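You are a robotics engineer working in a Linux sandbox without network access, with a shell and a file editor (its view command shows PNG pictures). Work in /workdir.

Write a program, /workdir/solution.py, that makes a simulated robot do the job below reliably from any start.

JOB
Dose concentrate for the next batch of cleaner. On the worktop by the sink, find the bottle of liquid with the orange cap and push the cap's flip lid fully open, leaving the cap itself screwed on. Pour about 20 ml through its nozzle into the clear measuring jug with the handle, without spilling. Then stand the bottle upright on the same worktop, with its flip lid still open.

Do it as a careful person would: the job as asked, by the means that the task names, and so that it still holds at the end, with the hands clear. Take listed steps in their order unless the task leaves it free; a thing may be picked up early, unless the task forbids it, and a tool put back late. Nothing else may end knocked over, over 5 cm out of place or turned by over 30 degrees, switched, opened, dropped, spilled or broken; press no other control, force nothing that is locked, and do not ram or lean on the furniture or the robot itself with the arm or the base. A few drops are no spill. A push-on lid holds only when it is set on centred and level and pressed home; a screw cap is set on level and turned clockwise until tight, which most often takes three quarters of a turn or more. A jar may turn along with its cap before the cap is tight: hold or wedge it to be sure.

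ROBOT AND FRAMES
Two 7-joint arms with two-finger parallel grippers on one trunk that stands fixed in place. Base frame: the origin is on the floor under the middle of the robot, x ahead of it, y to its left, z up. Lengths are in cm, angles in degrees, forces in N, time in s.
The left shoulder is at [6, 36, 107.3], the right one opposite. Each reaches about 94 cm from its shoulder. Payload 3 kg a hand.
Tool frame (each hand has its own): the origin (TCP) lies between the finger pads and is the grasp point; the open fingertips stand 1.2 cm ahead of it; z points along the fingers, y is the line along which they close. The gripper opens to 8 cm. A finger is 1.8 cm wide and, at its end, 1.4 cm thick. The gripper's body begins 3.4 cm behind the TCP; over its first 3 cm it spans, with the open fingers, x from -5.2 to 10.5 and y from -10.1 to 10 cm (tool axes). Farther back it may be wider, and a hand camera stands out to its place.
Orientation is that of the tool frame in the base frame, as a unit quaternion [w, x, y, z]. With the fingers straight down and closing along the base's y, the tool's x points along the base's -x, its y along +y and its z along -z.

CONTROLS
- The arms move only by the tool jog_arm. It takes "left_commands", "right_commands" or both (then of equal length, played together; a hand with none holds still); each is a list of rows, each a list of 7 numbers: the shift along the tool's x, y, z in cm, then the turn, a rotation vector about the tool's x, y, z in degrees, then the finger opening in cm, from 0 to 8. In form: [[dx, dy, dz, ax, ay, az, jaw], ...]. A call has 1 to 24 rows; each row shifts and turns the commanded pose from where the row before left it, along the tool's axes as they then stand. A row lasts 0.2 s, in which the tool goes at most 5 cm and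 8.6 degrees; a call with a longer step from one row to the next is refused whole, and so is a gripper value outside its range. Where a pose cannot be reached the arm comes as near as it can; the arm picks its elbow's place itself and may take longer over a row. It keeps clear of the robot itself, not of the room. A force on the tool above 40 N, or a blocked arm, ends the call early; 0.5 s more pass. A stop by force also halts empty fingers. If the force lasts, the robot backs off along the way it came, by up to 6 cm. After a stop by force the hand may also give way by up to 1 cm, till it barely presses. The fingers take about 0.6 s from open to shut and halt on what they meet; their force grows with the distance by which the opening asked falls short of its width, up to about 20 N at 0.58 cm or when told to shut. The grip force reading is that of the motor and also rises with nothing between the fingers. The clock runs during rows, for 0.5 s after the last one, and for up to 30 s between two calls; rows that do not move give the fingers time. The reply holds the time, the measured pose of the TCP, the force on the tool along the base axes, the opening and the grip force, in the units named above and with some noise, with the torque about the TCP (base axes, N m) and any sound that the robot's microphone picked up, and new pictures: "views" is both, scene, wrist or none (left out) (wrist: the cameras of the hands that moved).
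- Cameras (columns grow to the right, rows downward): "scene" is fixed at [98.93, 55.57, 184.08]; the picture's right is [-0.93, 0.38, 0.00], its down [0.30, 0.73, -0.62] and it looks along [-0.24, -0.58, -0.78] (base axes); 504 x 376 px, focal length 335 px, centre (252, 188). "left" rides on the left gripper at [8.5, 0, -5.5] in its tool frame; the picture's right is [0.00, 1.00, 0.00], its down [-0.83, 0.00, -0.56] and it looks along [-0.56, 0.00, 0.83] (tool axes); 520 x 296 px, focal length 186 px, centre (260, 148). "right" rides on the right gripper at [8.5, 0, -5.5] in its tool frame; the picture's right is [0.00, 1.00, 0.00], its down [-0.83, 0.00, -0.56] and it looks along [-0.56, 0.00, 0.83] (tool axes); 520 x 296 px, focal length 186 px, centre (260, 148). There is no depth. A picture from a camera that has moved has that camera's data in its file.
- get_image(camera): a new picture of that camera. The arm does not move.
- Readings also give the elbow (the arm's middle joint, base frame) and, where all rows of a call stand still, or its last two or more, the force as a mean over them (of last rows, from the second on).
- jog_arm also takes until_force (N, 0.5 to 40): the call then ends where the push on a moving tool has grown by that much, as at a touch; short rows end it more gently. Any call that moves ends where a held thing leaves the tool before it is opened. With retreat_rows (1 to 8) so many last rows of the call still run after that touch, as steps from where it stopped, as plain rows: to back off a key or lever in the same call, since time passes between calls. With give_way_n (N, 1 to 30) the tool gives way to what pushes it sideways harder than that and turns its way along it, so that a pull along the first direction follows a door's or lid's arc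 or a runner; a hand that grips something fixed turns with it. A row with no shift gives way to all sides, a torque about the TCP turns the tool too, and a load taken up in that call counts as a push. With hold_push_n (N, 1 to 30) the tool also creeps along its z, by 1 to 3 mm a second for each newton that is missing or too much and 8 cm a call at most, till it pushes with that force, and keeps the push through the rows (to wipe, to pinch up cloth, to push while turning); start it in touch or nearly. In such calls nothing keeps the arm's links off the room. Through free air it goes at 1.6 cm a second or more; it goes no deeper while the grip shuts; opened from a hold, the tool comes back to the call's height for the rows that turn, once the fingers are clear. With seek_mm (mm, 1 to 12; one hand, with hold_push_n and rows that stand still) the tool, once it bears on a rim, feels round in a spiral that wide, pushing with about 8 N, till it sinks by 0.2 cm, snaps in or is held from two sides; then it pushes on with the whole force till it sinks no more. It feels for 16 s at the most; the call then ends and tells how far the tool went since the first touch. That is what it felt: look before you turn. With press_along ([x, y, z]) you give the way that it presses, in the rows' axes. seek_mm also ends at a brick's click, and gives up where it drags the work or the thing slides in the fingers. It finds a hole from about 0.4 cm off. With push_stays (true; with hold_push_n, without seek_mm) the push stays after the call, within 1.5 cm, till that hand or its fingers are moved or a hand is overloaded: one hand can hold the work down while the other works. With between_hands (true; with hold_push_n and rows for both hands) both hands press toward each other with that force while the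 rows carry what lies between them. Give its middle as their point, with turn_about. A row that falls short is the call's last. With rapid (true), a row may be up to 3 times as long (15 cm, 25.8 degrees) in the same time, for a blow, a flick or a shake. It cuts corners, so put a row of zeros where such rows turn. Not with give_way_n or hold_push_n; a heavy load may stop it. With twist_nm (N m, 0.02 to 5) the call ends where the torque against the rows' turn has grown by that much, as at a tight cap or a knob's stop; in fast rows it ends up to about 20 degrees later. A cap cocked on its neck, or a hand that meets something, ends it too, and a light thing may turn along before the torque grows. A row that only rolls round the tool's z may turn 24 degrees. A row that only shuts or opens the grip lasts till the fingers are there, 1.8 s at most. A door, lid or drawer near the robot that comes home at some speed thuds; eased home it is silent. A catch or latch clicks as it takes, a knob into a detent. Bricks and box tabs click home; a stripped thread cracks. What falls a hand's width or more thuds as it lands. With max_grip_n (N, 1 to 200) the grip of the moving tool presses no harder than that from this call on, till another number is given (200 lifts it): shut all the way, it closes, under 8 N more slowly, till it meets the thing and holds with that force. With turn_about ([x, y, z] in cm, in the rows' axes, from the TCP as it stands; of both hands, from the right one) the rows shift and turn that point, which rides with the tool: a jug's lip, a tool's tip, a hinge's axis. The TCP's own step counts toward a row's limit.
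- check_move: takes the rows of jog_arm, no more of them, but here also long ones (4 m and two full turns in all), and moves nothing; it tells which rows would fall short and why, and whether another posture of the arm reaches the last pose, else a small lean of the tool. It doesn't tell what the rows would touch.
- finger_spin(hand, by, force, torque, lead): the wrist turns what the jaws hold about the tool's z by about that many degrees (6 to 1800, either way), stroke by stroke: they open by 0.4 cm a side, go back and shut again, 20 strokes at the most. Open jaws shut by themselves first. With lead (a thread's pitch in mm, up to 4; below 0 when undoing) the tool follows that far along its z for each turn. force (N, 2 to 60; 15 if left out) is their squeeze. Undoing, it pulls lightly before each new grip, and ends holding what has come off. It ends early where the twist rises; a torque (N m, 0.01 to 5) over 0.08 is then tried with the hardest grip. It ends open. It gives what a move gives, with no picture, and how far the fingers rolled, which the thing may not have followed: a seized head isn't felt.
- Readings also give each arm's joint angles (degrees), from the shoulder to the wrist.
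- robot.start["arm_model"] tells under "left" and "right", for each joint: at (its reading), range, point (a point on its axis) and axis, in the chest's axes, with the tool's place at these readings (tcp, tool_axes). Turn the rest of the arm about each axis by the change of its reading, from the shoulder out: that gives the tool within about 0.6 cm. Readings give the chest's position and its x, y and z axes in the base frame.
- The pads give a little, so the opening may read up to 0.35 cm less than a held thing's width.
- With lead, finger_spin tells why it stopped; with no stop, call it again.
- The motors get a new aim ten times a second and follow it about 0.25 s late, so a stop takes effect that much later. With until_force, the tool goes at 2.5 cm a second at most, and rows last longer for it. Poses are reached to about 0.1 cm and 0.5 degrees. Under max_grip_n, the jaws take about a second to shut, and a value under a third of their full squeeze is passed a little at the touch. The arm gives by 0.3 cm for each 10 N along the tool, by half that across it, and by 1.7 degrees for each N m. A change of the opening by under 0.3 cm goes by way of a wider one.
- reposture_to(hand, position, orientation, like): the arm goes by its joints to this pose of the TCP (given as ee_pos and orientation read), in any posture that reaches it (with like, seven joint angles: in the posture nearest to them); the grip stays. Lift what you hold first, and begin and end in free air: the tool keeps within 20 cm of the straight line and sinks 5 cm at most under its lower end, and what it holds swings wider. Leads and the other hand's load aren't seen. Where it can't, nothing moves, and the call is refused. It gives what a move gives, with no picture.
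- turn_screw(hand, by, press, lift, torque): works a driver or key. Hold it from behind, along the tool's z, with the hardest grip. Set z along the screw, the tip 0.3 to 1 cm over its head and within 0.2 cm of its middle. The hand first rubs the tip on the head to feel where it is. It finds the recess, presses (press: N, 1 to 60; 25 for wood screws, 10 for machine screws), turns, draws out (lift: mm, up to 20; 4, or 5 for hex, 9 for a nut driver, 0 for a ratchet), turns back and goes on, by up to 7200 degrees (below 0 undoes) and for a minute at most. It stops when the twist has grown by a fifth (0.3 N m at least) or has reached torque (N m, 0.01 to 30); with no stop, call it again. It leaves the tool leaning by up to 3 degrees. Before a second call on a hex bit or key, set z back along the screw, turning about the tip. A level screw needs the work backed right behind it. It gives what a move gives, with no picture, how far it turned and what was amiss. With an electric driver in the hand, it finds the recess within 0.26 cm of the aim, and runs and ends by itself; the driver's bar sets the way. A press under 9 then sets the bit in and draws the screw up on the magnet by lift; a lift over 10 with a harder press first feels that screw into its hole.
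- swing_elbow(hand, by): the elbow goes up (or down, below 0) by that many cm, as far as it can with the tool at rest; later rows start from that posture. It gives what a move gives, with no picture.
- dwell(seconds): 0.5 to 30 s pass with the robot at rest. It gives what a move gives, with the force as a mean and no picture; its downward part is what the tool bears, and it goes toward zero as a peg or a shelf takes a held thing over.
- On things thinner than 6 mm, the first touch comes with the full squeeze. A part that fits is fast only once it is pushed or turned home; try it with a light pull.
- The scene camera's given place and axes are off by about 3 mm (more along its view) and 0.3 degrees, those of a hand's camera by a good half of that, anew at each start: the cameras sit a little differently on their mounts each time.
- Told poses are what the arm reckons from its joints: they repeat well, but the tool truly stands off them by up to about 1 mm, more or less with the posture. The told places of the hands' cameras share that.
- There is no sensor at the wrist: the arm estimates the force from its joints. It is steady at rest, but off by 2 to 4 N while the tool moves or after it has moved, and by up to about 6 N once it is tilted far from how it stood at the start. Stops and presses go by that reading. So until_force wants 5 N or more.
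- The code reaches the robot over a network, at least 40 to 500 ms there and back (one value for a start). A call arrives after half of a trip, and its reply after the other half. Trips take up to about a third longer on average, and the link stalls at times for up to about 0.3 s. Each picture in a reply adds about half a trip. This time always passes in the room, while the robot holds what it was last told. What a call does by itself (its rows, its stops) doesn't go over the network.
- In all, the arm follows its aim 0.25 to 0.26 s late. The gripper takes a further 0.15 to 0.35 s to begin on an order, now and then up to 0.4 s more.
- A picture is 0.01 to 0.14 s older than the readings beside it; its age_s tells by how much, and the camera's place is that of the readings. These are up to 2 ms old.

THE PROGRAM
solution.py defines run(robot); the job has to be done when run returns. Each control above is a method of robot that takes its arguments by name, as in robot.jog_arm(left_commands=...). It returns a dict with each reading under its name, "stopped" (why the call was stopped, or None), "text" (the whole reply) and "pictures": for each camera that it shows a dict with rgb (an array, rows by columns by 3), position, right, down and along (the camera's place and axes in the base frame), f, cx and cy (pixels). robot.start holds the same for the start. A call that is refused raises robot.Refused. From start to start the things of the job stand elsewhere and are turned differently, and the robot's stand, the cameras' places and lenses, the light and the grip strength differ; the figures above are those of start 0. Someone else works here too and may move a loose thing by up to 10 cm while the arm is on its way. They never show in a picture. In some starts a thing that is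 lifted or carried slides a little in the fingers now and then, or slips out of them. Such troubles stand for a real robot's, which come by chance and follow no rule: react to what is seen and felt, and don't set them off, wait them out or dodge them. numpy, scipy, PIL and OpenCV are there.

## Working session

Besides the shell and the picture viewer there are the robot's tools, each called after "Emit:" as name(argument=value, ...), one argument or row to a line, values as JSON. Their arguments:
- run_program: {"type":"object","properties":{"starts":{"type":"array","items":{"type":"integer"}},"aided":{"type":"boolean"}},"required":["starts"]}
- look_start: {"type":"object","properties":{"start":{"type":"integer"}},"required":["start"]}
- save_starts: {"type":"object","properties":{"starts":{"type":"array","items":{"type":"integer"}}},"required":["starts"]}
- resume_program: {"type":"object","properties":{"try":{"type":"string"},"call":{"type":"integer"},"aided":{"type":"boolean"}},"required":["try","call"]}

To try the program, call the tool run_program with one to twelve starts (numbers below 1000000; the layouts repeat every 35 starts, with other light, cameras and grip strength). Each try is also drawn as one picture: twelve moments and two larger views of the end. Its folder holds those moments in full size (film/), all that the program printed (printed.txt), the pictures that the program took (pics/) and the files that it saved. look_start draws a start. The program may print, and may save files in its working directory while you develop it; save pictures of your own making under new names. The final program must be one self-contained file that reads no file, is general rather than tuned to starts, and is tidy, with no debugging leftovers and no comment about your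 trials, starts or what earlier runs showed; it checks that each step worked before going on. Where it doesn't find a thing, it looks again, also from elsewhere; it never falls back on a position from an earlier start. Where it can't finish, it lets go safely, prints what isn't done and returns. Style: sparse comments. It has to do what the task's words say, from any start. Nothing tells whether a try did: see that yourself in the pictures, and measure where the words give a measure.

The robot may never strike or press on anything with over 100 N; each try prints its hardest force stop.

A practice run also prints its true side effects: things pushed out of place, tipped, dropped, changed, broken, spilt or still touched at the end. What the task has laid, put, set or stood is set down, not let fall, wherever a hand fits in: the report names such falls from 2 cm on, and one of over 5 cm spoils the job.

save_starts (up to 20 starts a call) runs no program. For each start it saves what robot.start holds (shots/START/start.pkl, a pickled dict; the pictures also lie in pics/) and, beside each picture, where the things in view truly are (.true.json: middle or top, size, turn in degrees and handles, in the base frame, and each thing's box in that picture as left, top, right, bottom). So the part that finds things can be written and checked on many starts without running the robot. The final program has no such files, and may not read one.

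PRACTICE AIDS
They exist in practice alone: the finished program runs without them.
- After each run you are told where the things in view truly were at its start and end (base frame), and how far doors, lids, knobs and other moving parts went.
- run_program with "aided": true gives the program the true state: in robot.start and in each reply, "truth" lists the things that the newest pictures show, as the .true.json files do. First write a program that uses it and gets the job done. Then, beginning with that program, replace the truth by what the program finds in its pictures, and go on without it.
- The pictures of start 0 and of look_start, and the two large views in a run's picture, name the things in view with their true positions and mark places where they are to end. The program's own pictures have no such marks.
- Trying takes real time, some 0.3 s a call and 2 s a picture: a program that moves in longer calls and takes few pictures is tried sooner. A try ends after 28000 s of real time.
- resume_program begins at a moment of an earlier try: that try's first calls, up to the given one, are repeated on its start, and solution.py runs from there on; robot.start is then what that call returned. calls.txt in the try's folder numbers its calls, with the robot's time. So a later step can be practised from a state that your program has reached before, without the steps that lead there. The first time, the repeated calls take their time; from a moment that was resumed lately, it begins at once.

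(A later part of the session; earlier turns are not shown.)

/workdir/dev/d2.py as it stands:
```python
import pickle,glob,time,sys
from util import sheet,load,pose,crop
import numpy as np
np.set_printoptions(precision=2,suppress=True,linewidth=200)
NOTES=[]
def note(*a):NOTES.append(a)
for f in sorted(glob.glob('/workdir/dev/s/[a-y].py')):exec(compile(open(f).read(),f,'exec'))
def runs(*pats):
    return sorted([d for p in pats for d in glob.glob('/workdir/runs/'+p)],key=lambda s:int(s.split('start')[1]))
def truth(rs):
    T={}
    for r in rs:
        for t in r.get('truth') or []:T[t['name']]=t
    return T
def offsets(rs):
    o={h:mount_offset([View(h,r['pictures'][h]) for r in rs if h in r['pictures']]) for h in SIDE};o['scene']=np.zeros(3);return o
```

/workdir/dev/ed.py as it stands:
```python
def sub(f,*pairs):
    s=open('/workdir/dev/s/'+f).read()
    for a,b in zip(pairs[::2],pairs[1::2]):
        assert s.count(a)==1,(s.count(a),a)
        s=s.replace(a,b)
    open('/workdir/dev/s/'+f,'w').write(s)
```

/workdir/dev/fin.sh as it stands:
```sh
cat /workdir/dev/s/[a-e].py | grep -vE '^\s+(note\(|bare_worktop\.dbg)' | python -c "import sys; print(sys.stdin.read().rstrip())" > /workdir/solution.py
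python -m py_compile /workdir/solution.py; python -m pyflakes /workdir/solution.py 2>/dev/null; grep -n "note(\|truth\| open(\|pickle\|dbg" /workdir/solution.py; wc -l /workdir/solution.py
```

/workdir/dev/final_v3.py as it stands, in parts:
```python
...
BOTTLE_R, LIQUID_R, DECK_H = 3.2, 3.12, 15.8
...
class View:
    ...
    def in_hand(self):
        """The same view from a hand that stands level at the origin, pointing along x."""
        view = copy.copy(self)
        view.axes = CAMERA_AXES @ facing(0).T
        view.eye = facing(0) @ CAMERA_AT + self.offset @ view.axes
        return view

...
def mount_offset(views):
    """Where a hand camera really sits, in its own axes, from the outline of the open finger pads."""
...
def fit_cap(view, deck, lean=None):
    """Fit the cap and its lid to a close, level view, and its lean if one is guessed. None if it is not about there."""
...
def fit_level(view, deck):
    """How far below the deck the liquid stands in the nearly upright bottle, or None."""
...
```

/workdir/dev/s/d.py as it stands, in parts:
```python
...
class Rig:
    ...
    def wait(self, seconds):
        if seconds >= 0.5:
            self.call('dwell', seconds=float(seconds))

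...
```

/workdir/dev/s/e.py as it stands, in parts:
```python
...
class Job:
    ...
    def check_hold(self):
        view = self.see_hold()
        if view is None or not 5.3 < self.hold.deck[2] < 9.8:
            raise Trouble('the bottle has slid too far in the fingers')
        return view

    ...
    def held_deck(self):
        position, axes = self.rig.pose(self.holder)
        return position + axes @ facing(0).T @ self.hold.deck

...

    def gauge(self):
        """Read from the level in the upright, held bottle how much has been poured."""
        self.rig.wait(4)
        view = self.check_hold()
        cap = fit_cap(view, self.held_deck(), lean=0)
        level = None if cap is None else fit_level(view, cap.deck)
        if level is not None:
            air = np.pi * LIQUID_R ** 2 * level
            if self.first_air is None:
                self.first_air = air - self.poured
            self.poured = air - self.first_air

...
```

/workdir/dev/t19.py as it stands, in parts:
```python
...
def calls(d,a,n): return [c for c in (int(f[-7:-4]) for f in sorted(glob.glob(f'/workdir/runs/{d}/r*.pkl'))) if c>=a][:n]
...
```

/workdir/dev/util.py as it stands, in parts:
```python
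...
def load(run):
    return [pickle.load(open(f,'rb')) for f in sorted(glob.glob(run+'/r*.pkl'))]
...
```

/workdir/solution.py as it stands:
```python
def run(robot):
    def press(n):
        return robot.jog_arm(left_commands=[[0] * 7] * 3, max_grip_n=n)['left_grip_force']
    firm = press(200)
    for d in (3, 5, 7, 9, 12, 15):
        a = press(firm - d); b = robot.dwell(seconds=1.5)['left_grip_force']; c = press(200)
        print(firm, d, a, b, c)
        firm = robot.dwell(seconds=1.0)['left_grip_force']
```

Emit:
resume_program(
  try="045_start33",
  call=162,
  aided=true,
)

```text
start 33: the program ran to its end; ended at 291 s after 25 calls; force stops 0; side effects: concentrate bottle is still touched; picture: runs/046_start33/film.png
truly, at the start (base frame, cm): flip lid of the concentrate bottle middle [79.5, -9.7, 107.3], turned to -0.0 degrees (shut 0.0, open 150.0); concentrate bottle middle [79.5, -9.7, 98.8], turned -135.0 degrees; measuring jug middle [80.2, 12.3, 98.2], turned -90.0 degrees; right sink unit worktop top [90.8, -9.2, 91.0], turned -90.0 degrees; orange cap middle [79.5, -9.7, 106.3], turned -135.0 degrees; batch pad middle [77.0, -26.0, 91.4], turned -90.0 degrees
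truly, at the end (base frame, cm): flip lid of the concentrate bottle middle [81.7, 19.4, 126.3], turned to 150.0 degrees (shut 0.0, open 150.0); concentrate bottle middle [81.1, 16.9, 118.0], turned -12.0 degrees; measuring jug middle [80.2, 12.3, 98.2], turned -90.0 degrees; right sink unit worktop top [90.8, -9.2, 91.0], turned -90.0 degrees; orange cap middle [81.2, 16.8, 125.5], turned -12.0 degrees; batch pad middle [77.0, -26.0, 91.4], turned -90.0 degrees; stirring paddle middle [96.0, -14.9, 100.1], turned 0.0 degrees; steel pot middle [96.0, -12.9, 96.5], turned 0.0 degrees; flip lid of the empty stock bottle middle [112.0, -10.9, 107.3], turned to -0.0 degrees (shut 0.0, open 150.0); white cap middle [112.0, -10.9, 106.3], turned -70.0 degrees; tap spout middle [107.0, 53.0, 118.2], turned to 0.0 degrees (shut 0.0, open 60.0)
truly, parts that move: flip lid of the concentrate bottle turns from 0 (shut) to 150 (open) degrees: -0 at the start, -0 to 150 on the way, 150 at the end; flip lid of the empty stock bottle turns from 0 (shut) to 150 (open) degrees: -0 at the start, -0 to -0 on the way, -0 at the end; top right sink unit drawer slides from 0 (shut) to 475 (open) mm: 0 at the start, 0 to 0 on the way, 0 at the end; second right sink unit drawer slides from 0 (shut) to 475 (open) mm: 0 at the start, 0 to 0 on the way, 0 at the end; tap spout turns from 0 (shut) to 60 (open) degrees: 0 at the start, 0 to 0 on the way, 0 at the end; tap lever turns from 0 (shut) to 40 (open) degrees: 0 at the start, 0 to 0 on the way, 0 at the end
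34.5 3 34.4 34.6 34.4
35.3 5 34.8 35.1 35.1
34.6 7 34.9 34.7 34.7
34.6 9 21.6 21.1 34.3
34.8 12 21.8 21.1 34.8
35.3 15 21.7 21.1 34.4
```

```bash
cd /workdir/dev; cp final_v3.py ../solution.py; cat > t27.py <<'EOF'
from d2 import *
import json
d=f'/workdir/runs/{sys.argv[1]}/pics/'; h=sys.argv[2]
def pic(f): return dict(json.load(open(f)),rgb=cv2.imread(f[:-4]+'png')[...,::-1])
fs=sorted(glob.glob(d+f'*_{h}.json')); off=mount_offset([View(h,pic(f)) for f in fs[:2]])
g=np.array([.15,0,7.9]);o=[]
for f in fs[-24:]:
    v=View(h,pic(f),off); hold=fit_cap(v.in_hand(),g,0.0)
    if hold is None: continue
    g=hold.deck; s=f'{g[2]:.2f}'
    if abs(v.axes[0,2])<0.03:
        i=v.in_hand(); deck=v.eye+((g-i.eye)@i.axes.T)@v.axes; lv=fit_level(v,deck)
        s+=f'[{np.pi*LIQUID_R**2*lv:.1f}]' if lv else '[-]'
    o.append(s)
print(*o)
EOF
python t27.py 045_start33 left
```

```text
7.92[213.5] 7.92[214.1] 7.91 7.90 7.95 7.95 7.94 7.96 7.96[230.4] 7.96[228.8] 7.96 7.94 7.94 7.94 7.95 7.95 7.96[237.3] 7.96[236.5] 7.96[235.5] 7.96[240.0] 7.96[235.0] 7.96[235.9]
```

```bash
cd /workdir/dev; cat > e1.py <<'EOF'
from ed import sub
sub('e.py', '''    def gauge(self):''', '''    def see_level(self):
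        view = self.check_hold()
        cap = fit_cap(view, self.held_deck(), lean=0)
        return None if cap is None else fit_level(view, cap.deck)

    def gauge(self):''',
"""        self.rig.wait(4)
        view = self.check_hold()
        cap = fit_cap(view, self.held_deck(), lean=0)
        level = None if cap is None else fit_level(view, cap.deck)
        if level is not None:
            air = np.pi * LIQUID_R ** 2 * level
""", """        self.rig.wait(4)
        levels = [level for level in (self.see_level() for _ in range(3)) if level is not None]
        if levels:
            air = np.pi * LIQUID_R ** 2 * np.median(levels)
""")
EOF
python e1.py; sh fin.sh; cp ../solution.py final_v4.py; md5sum ../solution.py
```

```text
1196 /workdir/solution.py
d2185eba2c29db53064f64ec0c05eb70  ../solution.py
```

Emit:
run_program(
  starts=[1001,2317,4242,7783,12006,31415,56789,90210,271828,654321],
)

```text
start 1001: the program ran to its end; ended at 427 s after 214 calls; force stops 0; side effects: none; picture: runs/047_start1001/film.png
truly, at the start (base frame, cm): flip lid of the concentrate bottle middle [78.6, -18.5, 107.3], turned to -0.0 degrees (shut 0.0, open 150.0); concentrate bottle middle [78.6, -18.5, 98.8], turned -24.0 degrees; measuring jug middle [79.5, 1.0, 98.2], turned 92.0 degrees; right sink unit worktop top [90.8, -14.2, 91.0], turned -90.0 degrees
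truly, at the end (base frame, cm): flip lid of the concentrate bottle middle [79.2, -21.1, 107.0], turned to 150.0 degrees (shut 0.0, open 150.0); concentrate bottle middle [78.5, -18.5, 98.8], turned -165.0 degrees; measuring jug middle [79.5, 1.0, 98.2], turned 92.0 degrees; right sink unit worktop top [90.8, -14.2, 91.0], turned -90.0 degrees; orange cap middle [78.5, -18.5, 106.3], turned -165.0 degrees; batch pad middle [77.0, -31.0, 91.4], turned -90.0 degrees
truly, parts that move: flip lid of the concentrate bottle turns from 0 (shut) to 150 (open) degrees: -0 at the start, -0 to 150 on the way, 150 at the end; top right sink unit drawer slides from 0 (shut) to 475 (open) mm: 0 at the start, 0 to 0 on the way, 0 at the end; flip lid of the empty stock bottle turns from 0 (shut) to 150 (open) degrees: -0 at the start, -0 to -0 on the way, -0 at the end; second right sink unit drawer slides from 0 (shut) to 475 (open) mm: 0 at the start, 0 to 0 on the way, 0 at the end
Done: 19.6 ml poured, and the bottle stands with its lid at 150 degrees.

start 2317: the program ran to its end; ended at 329 s after 184 calls; force stops 0; side effects: none; picture: runs/047_start2317/film.png
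truly, at the start (base frame, cm): flip lid of the concentrate bottle middle [85.5, -16.8, 107.3], turned to -0.0 degrees (shut 0.0, open 150.0); concentrate bottle middle [85.5, -16.8, 98.8], turned 143.0 degrees; measuring jug middle [80.8, 1.3, 98.2], turned -10.0 degrees; right sink unit worktop top [90.8, -14.2, 91.0], turned -90.0 degrees; orange cap middle [85.5, -16.8, 106.3], turned 143.0 degrees; batch pad middle [77.0, -31.0, 91.4], turned -90.0 degrees
truly, at the end (base frame, cm): flip lid of the concentrate bottle middle [86.2, -19.3, 107.0], turned to 150.0 degrees (shut 0.0, open 150.0); concentrate bottle middle [85.5, -16.7, 98.8], turned -164.0 degrees; measuring jug middle [80.8, 1.3, 98.2], turned -10.0 degrees; right sink unit worktop top [90.8, -14.2, 91.0], turned -90.0 degrees; orange cap middle [85.5, -16.7, 106.3], turned -164.0 degrees; batch pad middle [77.0, -31.0, 91.4], turned -90.0 degrees
truly, parts that move: flip lid of the concentrate bottle turns from 0 (shut) to 150 (open) degrees: -0 at the start, -0 to 150 on the way, 150 at the end; flip lid of the empty stock bottle turns from 0 (shut) to 150 (open) degrees: -0 at the start, -0 to -0 on the way, -0 at the end; top right sink unit drawer slides from 0 (shut) to 475 (open) mm: 0 at the start, 0 to 0 on the way, 0 at the end; second right sink unit drawer slides from 0 (shut) to 475 (open) mm: 0 at the start, 0 to 0 on the way, 0 at the end
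Done: 19.7 ml poured, and the bottle stands with its lid at 150 degrees.

start 4242: the program ran to its end; ended at 311 s after 185 calls; force stops 0; side effects: none; picture: runs/047_start4242/film.png
truly, at the start (base frame, cm): flip lid of the concentrate bottle middle [85.5, -16.8, 107.3], turned to -0.0 degrees (shut 0.0, open 150.0); concentrate bottle middle [85.5, -16.8, 98.8], turned 143.0 degrees; measuring jug middle [80.8, 1.3, 98.2], turned -10.0 degrees; right sink unit worktop top [90.8, -14.2, 91.0], turned -90.0 degrees
truly, at the end (base frame, cm): flip lid of the concentrate bottle middle [85.8, -19.5, 107.0], turned to 150.0 degrees (shut 0.0, open 150.0); concentrate bottle middle [85.4, -16.9, 98.8], turned -171.0 degrees; measuring jug middle [80.8, 1.3, 98.2], turned -10.0 degrees; right sink unit worktop top [90.8, -14.2, 91.0], turned -90.0 degrees; orange cap middle [85.4, -16.9, 106.3], turned -171.0 degrees; batch pad middle [77.0, -31.0, 91.4], turned -90.0 degrees
truly, parts that move: flip lid of the concentrate bottle turns from 0 (shut) to 150 (open) degrees: -0 at the start, -0 to 150 on the way, 150 at the end; flip lid of the empty stock bottle turns from 0 (shut) to 150 (open) degrees: -0 at the start, -0 to -0 on the way, -0 at the end; top right sink unit drawer slides from 0 (shut) to 475 (open) mm: 0 at the start, 0 to 0 on the way, 0 at the end; second right sink unit drawer slides from 0 (shut) to 475 (open) mm: 0 at the start, 0 to 0 on the way, 0 at the end
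Not done: 23.4 ml are poured, not about 20.

start 7783: the program ran to its end; ended at 400 s after 257 calls; force stops 0; side effects: none; picture: runs/047_start7783/film.png
truly, at the start (base frame, cm): flip lid of the concentrate bottle middle [81.5, -11.7, 107.3], turned to -0.0 degrees (shut 0.0, open 150.0); concentrate bottle middle [81.5, -11.7, 98.8], turned -30.0 degrees; measuring jug middle [91.9, 10.9, 98.2], turned -69.0 degrees; right sink unit worktop top [90.8, -14.2, 91.0], turned -90.0 degrees; orange cap middle [81.5, -11.7, 106.3], turned -30.0 degrees
truly, at the end (base frame, cm): flip lid of the concentrate bottle middle [67.7, 2.5, 107.0], turned to 150.0 degrees (shut 0.0, open 150.0); concentrate bottle middle [66.1, 0.4, 98.8], turned -38.0 degrees; measuring jug middle [91.9, 10.9, 98.2], turned -69.0 degrees; right sink unit worktop top [90.8, -14.2, 91.0], turned -90.0 degrees; orange cap middle [66.1, 0.4, 106.3], turned -38.0 degrees; batch pad middle [77.0, -31.0, 91.4], turned -90.0 degrees; stirring paddle middle [91.9, -17.0, 100.1], turned 0.0 degrees
truly, parts that move: flip lid of the concentrate bottle turns from 0 (shut) to 150 (open) degrees: -0 at the start, -0 to 150 on the way, 150 at the end; flip lid of the empty stock bottle turns from 0 (shut) to 150 (open) degrees: -0 at the start, -0 to -0 on the way, -0 at the end; top right sink unit drawer slides from 0 (shut) to 475 (open) mm: 0 at the start, 0 to 0 on the way, 0 at the end; second right sink unit drawer slides from 0 (shut) to 475 (open) mm: 0 at the start, 0 to 0 on the way, 0 at the end; tap spout turns from 0 (shut) to 60 (open) degrees: 0 at the start, 0 to 0 on the way, 0 at the end; tap lever turns from 0 (shut) to 40 (open) degrees: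 0 at the start, 0 to 0 on the way, 0 at the end
Done: 18.8 ml poured, and the bottle stands with its lid at 150 degrees.

start 12006: the program ran to its end; ended at 395 s after 234 calls; force stops 0; side effects: none; picture: runs/047_start12006/film.png
truly, at the start (base frame, cm): flip lid of the concentrate bottle middle [76.1, -14.8, 107.3], turned to -0.0 degrees (shut 0.0, open 150.0); concentrate bottle middle [76.1, -14.8, 98.8], turned -33.0 degrees; measuring jug middle [76.2, 10.5, 98.2], turned -16.0 degrees; right sink unit worktop top [90.8, -9.2, 91.0], turned -90.0 degrees; orange cap middle [76.1, -14.8, 106.3], turned -33.0 degrees
truly, at the end (base frame, cm): flip lid of the concentrate bottle middle [76.6, -16.6, 107.0], turned to 150.0 degrees (shut 0.0, open 150.0); concentrate bottle middle [75.6, -14.1, 98.8], turned -159.0 degrees; measuring jug middle [81.9, 3.8, 98.2], turned -16.0 degrees; right sink unit worktop top [90.8, -9.2, 91.0], turned -90.0 degrees; orange cap middle [75.6, -14.1, 106.3], turned -159.0 degrees; batch pad middle [77.0, -26.0, 91.4], turned -90.0 degrees
truly, parts that move: flip lid of the concentrate bottle turns from 0 (shut) to 150 (open) degrees: -0 at the start, -0 to 150 on the way, 150 at the end; flip lid of the empty stock bottle turns from 0 (shut) to 150 (open) degrees: -0 at the start, -0 to -0 on the way, -0 at the end; top right sink unit drawer slides from 0 (shut) to 475 (open) mm: 0 at the start, 0 to 0 on the way, 0 at the end; second right sink unit drawer slides from 0 (shut) to 475 (open) mm: 0 at the start, 0 to 0 on the way, 0 at the end
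Done: 20.5 ml poured, and the bottle stands with its lid at 150 degrees.

start 31415: the program ran to its end; ended at 285 s after 176 calls; force stops 0; side effects: none; picture: runs/047_start31415/film.png
truly, at the start (base frame, cm): flip lid of the concentrate bottle middle [82.3, -8.4, 107.3], turned to -0.0 degrees (shut 0.0, open 150.0); concentrate bottle middle [82.3, -8.4, 98.8], turned -174.0 degrees; measuring jug middle [79.3, 8.3, 98.2], turned 152.0 degrees; right sink unit worktop top [95.8, -9.2, 91.0], turned -90.0 degrees; orange cap middle [82.3, -8.4, 106.3], turned -174.0 degrees
truly, at the end (base frame, cm): flip lid of the concentrate bottle middle [83.3, -10.8, 107.0], turned to 150.0 degrees (shut 0.0, open 150.0); concentrate bottle middle [82.3, -8.3, 98.8], turned -158.0 degrees; measuring jug middle [79.3, 8.3, 98.2], turned 152.0 degrees; right sink unit worktop top [95.8, -9.2, 91.0], turned -90.0 degrees; orange cap middle [82.3, -8.3, 106.3], turned -158.0 degrees; batch pad middle [82.0, -26.0, 91.4], turned -90.0 degrees
truly, parts that move: flip lid of the concentrate bottle turns from 0 (shut) to 150 (open) degrees: -0 at the start, -0 to 150 on the way, 150 at the end; top right sink unit drawer slides from 0 (shut) to 475 (open) mm: 0 at the start, 0 to 0 on the way, 0 at the end; flip lid of the empty stock bottle turns from 0 (shut) to 150 (open) degrees: -0 at the start, -0 to -0 on the way, -0 at the end; second right sink unit drawer slides from 0 (shut) to 475 (open) mm: 0 at the start, 0 to 0 on the way, 0 at the end
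Done: 20.0 ml poured, and the bottle stands with its lid at 150 degrees.

start 56789: the program ran to its end; ended at 376 s after 231 calls; force stops 0; side effects: none; picture: runs/047_start56789/film.png
truly, at the start (base frame, cm): flip lid of the concentrate bottle middle [77.6, -8.4, 107.3], turned to -0.0 degrees (shut 0.0, open 150.0); concentrate bottle middle [77.6, -8.4, 98.8], turned 156.0 degrees; measuring jug middle [79.4, 18.9, 98.2], turned 48.0 degrees; right sink unit worktop top [90.8, -4.2, 91.0], turned -90.0 degrees; orange cap middle [77.6, -8.4, 106.3], turned 156.0 degrees
truly, at the end (base frame, cm): flip lid of the concentrate bottle middle [67.6, 4.0, 107.0], turned to 150.0 degrees (shut 0.0, open 150.0); concentrate bottle middle [67.6, 1.4, 98.8], turned 1.0 degrees; measuring jug middle [79.4, 18.9, 98.2], turned 49.0 degrees; right sink unit worktop top [90.8, -4.2, 91.0], turned -90.0 degrees; orange cap middle [67.6, 1.4, 106.3], turned 1.0 degrees; batch pad middle [77.0, -21.0, 91.4], turned -90.0 degrees
truly, parts that move: flip lid of the concentrate bottle turns from 0 (shut) to 150 (open) degrees: -0 at the start, -0 to 150 on the way, 150 at the end; flip lid of the empty stock bottle turns from 0 (shut) to 150 (open) degrees: -0 at the start, -0 to -0 on the way, -0 at the end; top right sink unit drawer slides from 0 (shut) to 475 (open) mm: 0 at the start, 0 to 0 on the way, 0 at the end; second right sink unit drawer slides from 0 (shut) to 475 (open) mm: 0 at the start, 0 to 0 on the way, 0 at the end; tap spout turns from 0 (shut) to 60 (open) degrees: 0 at the start, 0 to 0 on the way, 0 at the end; tap lever turns from 0 (shut) to 40 (open) degrees: 0 at the start, 0 to 0 on the way, 0 at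 the end
Done: 19.0 ml poured, and the bottle stands with its lid at 151 degrees.

start 90210: the program ran to its end; ended at 426 s after 271 calls; force stops 0; side effects: none; picture: runs/047_start90210/film.png
truly, at the start (base frame, cm): flip lid of the concentrate bottle middle [80.6, -8.0, 107.3], turned to -0.0 degrees (shut 0.0, open 150.0); concentrate bottle middle [80.6, -8.0, 98.8], turned -89.0 degrees; measuring jug middle [82.1, 10.6, 98.2], turned -7.0 degrees; right sink unit worktop top [85.8, -4.2, 91.0], turned -90.0 degrees; orange cap middle [80.6, -8.0, 106.3], turned -89.0 degrees
truly, at the end (base frame, cm): flip lid of the concentrate bottle middle [63.3, 2.8, 107.0], turned to 150.0 degrees (shut 0.0, open 150.0); concentrate bottle middle [61.9, 0.5, 98.8], turned -32.0 degrees; measuring jug middle [82.1, 10.6, 98.2], turned -7.0 degrees; right sink unit worktop top [85.8, -4.2, 91.0], turned -90.0 degrees; orange cap middle [61.9, 0.5, 106.3], turned -32.0 degrees; batch pad middle [72.0, -21.0, 91.4], turned -90.0 degrees
truly, parts that move: flip lid of the concentrate bottle turns from 0 (shut) to 150 (open) degrees: -0 at the start, -0 to 150 on the way, 150 at the end; flip lid of the empty stock bottle turns from 0 (shut) to 150 (open) degrees: -0 at the start, -0 to -0 on the way, -0 at the end; top right sink unit drawer slides from 0 (shut) to 475 (open) mm: 0 at the start, 0 to 0 on the way, 0 at the end; second right sink unit drawer slides from 0 (shut) to 475 (open) mm: 0 at the start, 0 to 0 on the way, 0 at the end; tap spout turns from 0 (shut) to 60 (open) degrees: 0 at the start, 0 to 0 on the way, 0 at the end; tap lever turns from 0 (shut) to 40 (open) degrees: 0 at the start, 0 to 0 on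 the way, 0 at the end
Done: 21.1 ml poured, and the bottle stands with its lid at 151 degrees.

start 271828: the program ran to its end; ended at 462 s after 275 calls; force stops 0; side effects: none; picture: runs/047_start271828/film.png
truly, at the start (base frame, cm): flip lid of the concentrate bottle middle [82.1, -7.5, 107.3], turned to -0.0 degrees (shut 0.0, open 150.0); concentrate bottle middle [82.1, -7.5, 98.8], turned 8.0 degrees; measuring jug middle [84.5, 10.0, 98.2], turned 148.0 degrees; right sink unit worktop top [95.8, -9.2, 91.0], turned -90.0 degrees
truly, at the end (base frame, cm): flip lid of the concentrate bottle middle [70.9, -0.2, 107.0], turned to 150.0 degrees (shut 0.0, open 150.0); concentrate bottle middle [70.3, -2.8, 98.8], turned -12.0 degrees; measuring jug middle [84.5, 10.0, 98.2], turned 148.0 degrees; right sink unit worktop top [95.8, -9.2, 91.0], turned -90.0 degrees; orange cap middle [70.3, -2.8, 106.3], turned -12.0 degrees; batch pad middle [82.0, -26.0, 91.4], turned -90.0 degrees
truly, parts that move: flip lid of the concentrate bottle turns from 0 (shut) to 150 (open) degrees: -0 at the start, -0 to 150 on the way, 150 at the end; top right sink unit drawer slides from 0 (shut) to 475 (open) mm: 0 at the start, 0 to 0 on the way, 0 at the end; flip lid of the empty stock bottle turns from 0 (shut) to 150 (open) degrees: -0 at the start, -0 to -0 on the way, -0 at the end; second right sink unit drawer slides from 0 (shut) to 475 (open) mm: 0 at the start, 0 to 0 on the way, 0 at the end; tap spout turns from 0 (shut) to 60 (open) degrees: 0 at the start, 0 to 0 on the way, 0 at the end; tap lever turns from 0 (shut) to 40 (open) degrees: 0 at the start, 0 to 0 on the way, 0 at the end
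Done: 21.9 ml poured, and the bottle stands with its lid at 151 degrees.

start 654321: the program ran to its end; ended at 297 s after 190 calls; force stops 0; side effects: none; picture: runs/047_start654321/film.png
truly, at the start (base frame, cm): flip lid of the concentrate bottle middle [86.1, -18.6, 107.3], turned to -0.0 degrees (shut 0.0, open 150.0); concentrate bottle middle [86.1, -18.6, 98.8], turned 100.0 degrees; measuring jug middle [74.9, 2.3, 98.2], turned -68.0 degrees; right sink unit worktop top [90.8, -14.2, 91.0], turned -90.0 degrees
truly, at the end (base frame, cm): flip lid of the concentrate bottle middle [68.3, -9.9, 107.0], turned to 150.0 degrees (shut 0.0, open 150.0); concentrate bottle middle [67.1, -7.5, 98.8], turned -153.0 degrees; measuring jug middle [74.9, 2.3, 98.2], turned -68.0 degrees; right sink unit worktop top [90.8, -14.2, 91.0], turned -90.0 degrees; orange cap middle [67.1, -7.5, 106.3], turned -153.0 degrees; batch pad middle [77.0, -31.0, 91.4], turned -90.0 degrees
truly, parts that move: flip lid of the concentrate bottle turns from 0 (shut) to 150 (open) degrees: -0 at the start, -0 to 150 on the way, 150 at the end; flip lid of the empty stock bottle turns from 0 (shut) to 150 (open) degrees: -0 at the start, -0 to -0 on the way, -0 at the end; top right sink unit drawer slides from 0 (shut) to 475 (open) mm: 0 at the start, 0 to 0 on the way, 0 at the end; second right sink unit drawer slides from 0 (shut) to 475 (open) mm: 0 at the start, 0 to 0 on the way, 0 at the end
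Done: 19.3 ml poured, and the bottle stands with its lid at 150 degrees.
```

```bash
cd /workdir/dev; sed -i 's/fs\[-24:\]/fs[-30:-5]/' t27.py; for a in "4242 right" "271828 left"; do set -- $a; python t27.py 047_start$1 $2; python - $1 <<'EOF'
import sys
L=[l.split() for l in open(f'/workdir/runs/047_start{sys.argv[1]}/calls.txt') if l[0].isdigit()]
k=[i for i,l in enumerate(L) if l[3]=='dwell']
print(*[f'{L[i][3][0]}{float(L[i][1])-float(L[i-1][1]):.1f}' for i in range(k[0],k[-1]+1)])
EOF
done
```

```text
7.45[214.5] 7.08[215.2] 7.08[215.5] 7.08[215.5] 7.08 7.07 7.07 7.07 7.57 7.58 7.59[233.4] 7.59[232.1] 7.59[232.0] 7.59[232.1] 7.58 6.97 7.30 7.30 7.30 7.31 7.00[239.6] 7.00[239.5] 7.00[239.2] 7.00[239.0] 7.01[240.1]
d4.7 g0.2 g2.2 g2.2 g2.4 g0.3 j3.0 g0.2 g1.4 g0.2 j3.0 g0.2 j3.8 g0.2 g1.1 g0.3 j1.6 d2.2 j1.3 d8.4 j1.8 d2.2 g0.2 j3.7 g0.2 j3.8 g0.2 j2.1 j2.7 g0.2 d5.8 g0.2 g2.5 g2.4 g2.5 g0.3 j3.0 g0.2 g1.1 g0.2 j3.8 g0.2 j3.6 g0.1 g1.2 g0.3 j2.9 d2.1 j1.3 j1.3 d2.2 g0.2 j3.6 g0.2 j3.9 g0.2 j2.3 j2.7 g0.2 d5.6
7.89[215.0] 7.88[213.9] 7.88[213.8] 7.88[213.9] 7.88 7.87 7.87 7.87 7.87 7.88 7.88[229.1] 7.88[229.2] 7.88[229.4] 7.88[229.1] 7.88 7.87 7.87 7.87 7.87 7.88 7.88[235.2] 7.88[235.8] 7.88[235.5] 7.88[235.8] 7.81[235.9]
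d4.6 g0.2 g2.0 g1.9 g1.9 g0.3 j2.4 g0.2 j1.7 g0.2 j1.4 g0.2 j3.3 g0.2 g1.0 g0.3 j3.1 g0.2 j3.5 g0.2 g0.9 g0.3 j1.6 d2.2 j1.3 d9.6 j1.8 d2.2 g0.2 j3.5 g0.2 j4.0 g0.2 j2.3 j2.8 g0.1 d5.7 g0.2 g2.1 g2.1 g1.9 g0.3 j1.8 g0.2 j1.8 g0.1 j1.4 g0.2 j3.3 g0.2 g0.9 g0.3 j3.1 g0.2 j3.5 g0.2 g1.0 g0.3 j1.5 d2.2 j1.3 j2.0 d2.1 g0.2 j3.5 g0.1 j4.0 g0.3 j2.1 j2.8 g0.1 d5.4
```

```bash
cd /workdir && md5sum solution.py dev/final_v4.py && wc -l solution.py && python3 -c "import ast;ast.parse(open('solution.py').read());print('parses')" && grep -nE "open\(|truth|pickle|imwrite|np\.load|np\.save|\.json|start [0-9]|debug|TODO" solution.py; grep -nE "^(import|from) " solution.py; grep -n "#" solution.py | head -60; grep -n "print(" solution.py
```

```text
d2185eba2c29db53064f64ec0c05eb70  solution.py
d2185eba2c29db53064f64ec0c05eb70  dev/final_v4.py
1196 solution.py
parses
918:            rig.move(hand, (grasp[0] + self.way_into_open(deck, az, grasp), axes), step=0.3)
933:    def way_into_open(self, deck, az, grasp):
970:    def lid_is_open(self):
985:        if not self.lid_is_open():
1143:        checks = {'the flip lid is not fully open': self.lid_is_open(),
1162:        if not self.lid_is_open():
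1172:        if not self.lid_is_open() or self.poured < DOSE - 3:
2:import copy
3:import time
4:from dataclasses import dataclass
5:from functools import cached_property
6:from itertools import product
8:import cv2
9:import numpy as np
10:from scipy.optimize import least_squares
11:from scipy.spatial.transform import Rotation
18:# Sizes in cm. The bottle is located by its deck: the top of the cap, level with the hinge.
20:HIGH_GRIP, LOW_GRIP = 6.3, 7.9  # below the deck: for seeing the lid, for carrying
22:JUG, POT = (4.86, 5.85, 14.45), (3.37, 3.8, 10.9)  # foot radius, rim radius, height
25:# The nozzle runs only under a squeeze, and the stream dies away with this time constant (s).
27:FIRM = 200  # the grip limit that means none
89:# ---------------------------------------------------------------- seeing
326:    tab: float  # direction of the closed lid's tab; None where the outline does not tell
328:    lean: float = 0.0  # away from the camera
360:    outline = outline[outline[:, 1] < view.pixel(deck + ring(CAP_R, -2))[:, 1].max()]  # leaves out liquid in the neck
401:# ---------------------------------------------------------------- clearance
403:# The open hand (tool axes) and the bottle (from its deck) as balls: x, y, z, radius.
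443:# ---------------------------------------------------------------- moving
531:# ---------------------------------------------------------------- the job
533:# Joint angles for working from above and from the side, and where the hand waits in each.
558:        self.home = None  # where the bottle was first taken
559:        self.holder = None  # the hand at the bottle
560:        self.hold = None  # the cap as seen from that hand, while the bottle is off the worktop
561:        self.aim = None  # the hand's direction while pouring, and the direction it tips the bottle in
562:        self.first_air = None  # ml over the liquid before pouring
565:    # -- looking
662:    # -- finding room
671:        if self.pot is not None:  # with the paddle that leans out of it
674:        posts += [(front + x, right - 6, 6, 0, 100) for x in (23, 30, 37)]  # shelves
727:    # -- handling the bottle
871:    # -- after a fall
943:    # -- opening
962:        s -= 0.12 * gave_way + 0.07 * effort  # the tab barely stands out: keep the tips against the cap
981:            self.regrip(self.az('right'))  # lets the bottle settle if the push has tilted it
988:    # -- pouring
1065:        slid = abs(self.hold.deck[2] - seat) > 0.3  # a slide may press out an unknown amount
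1085:        if hand == 'left':  # the tab turned to where the bottle will tip keeps the open lid above the stream
1105:    # -- the whole
1180:        print(f'Trouble: {trouble}.')
1195:    print(f'Not done: {"; ".join(undone)}.' if undone else
```

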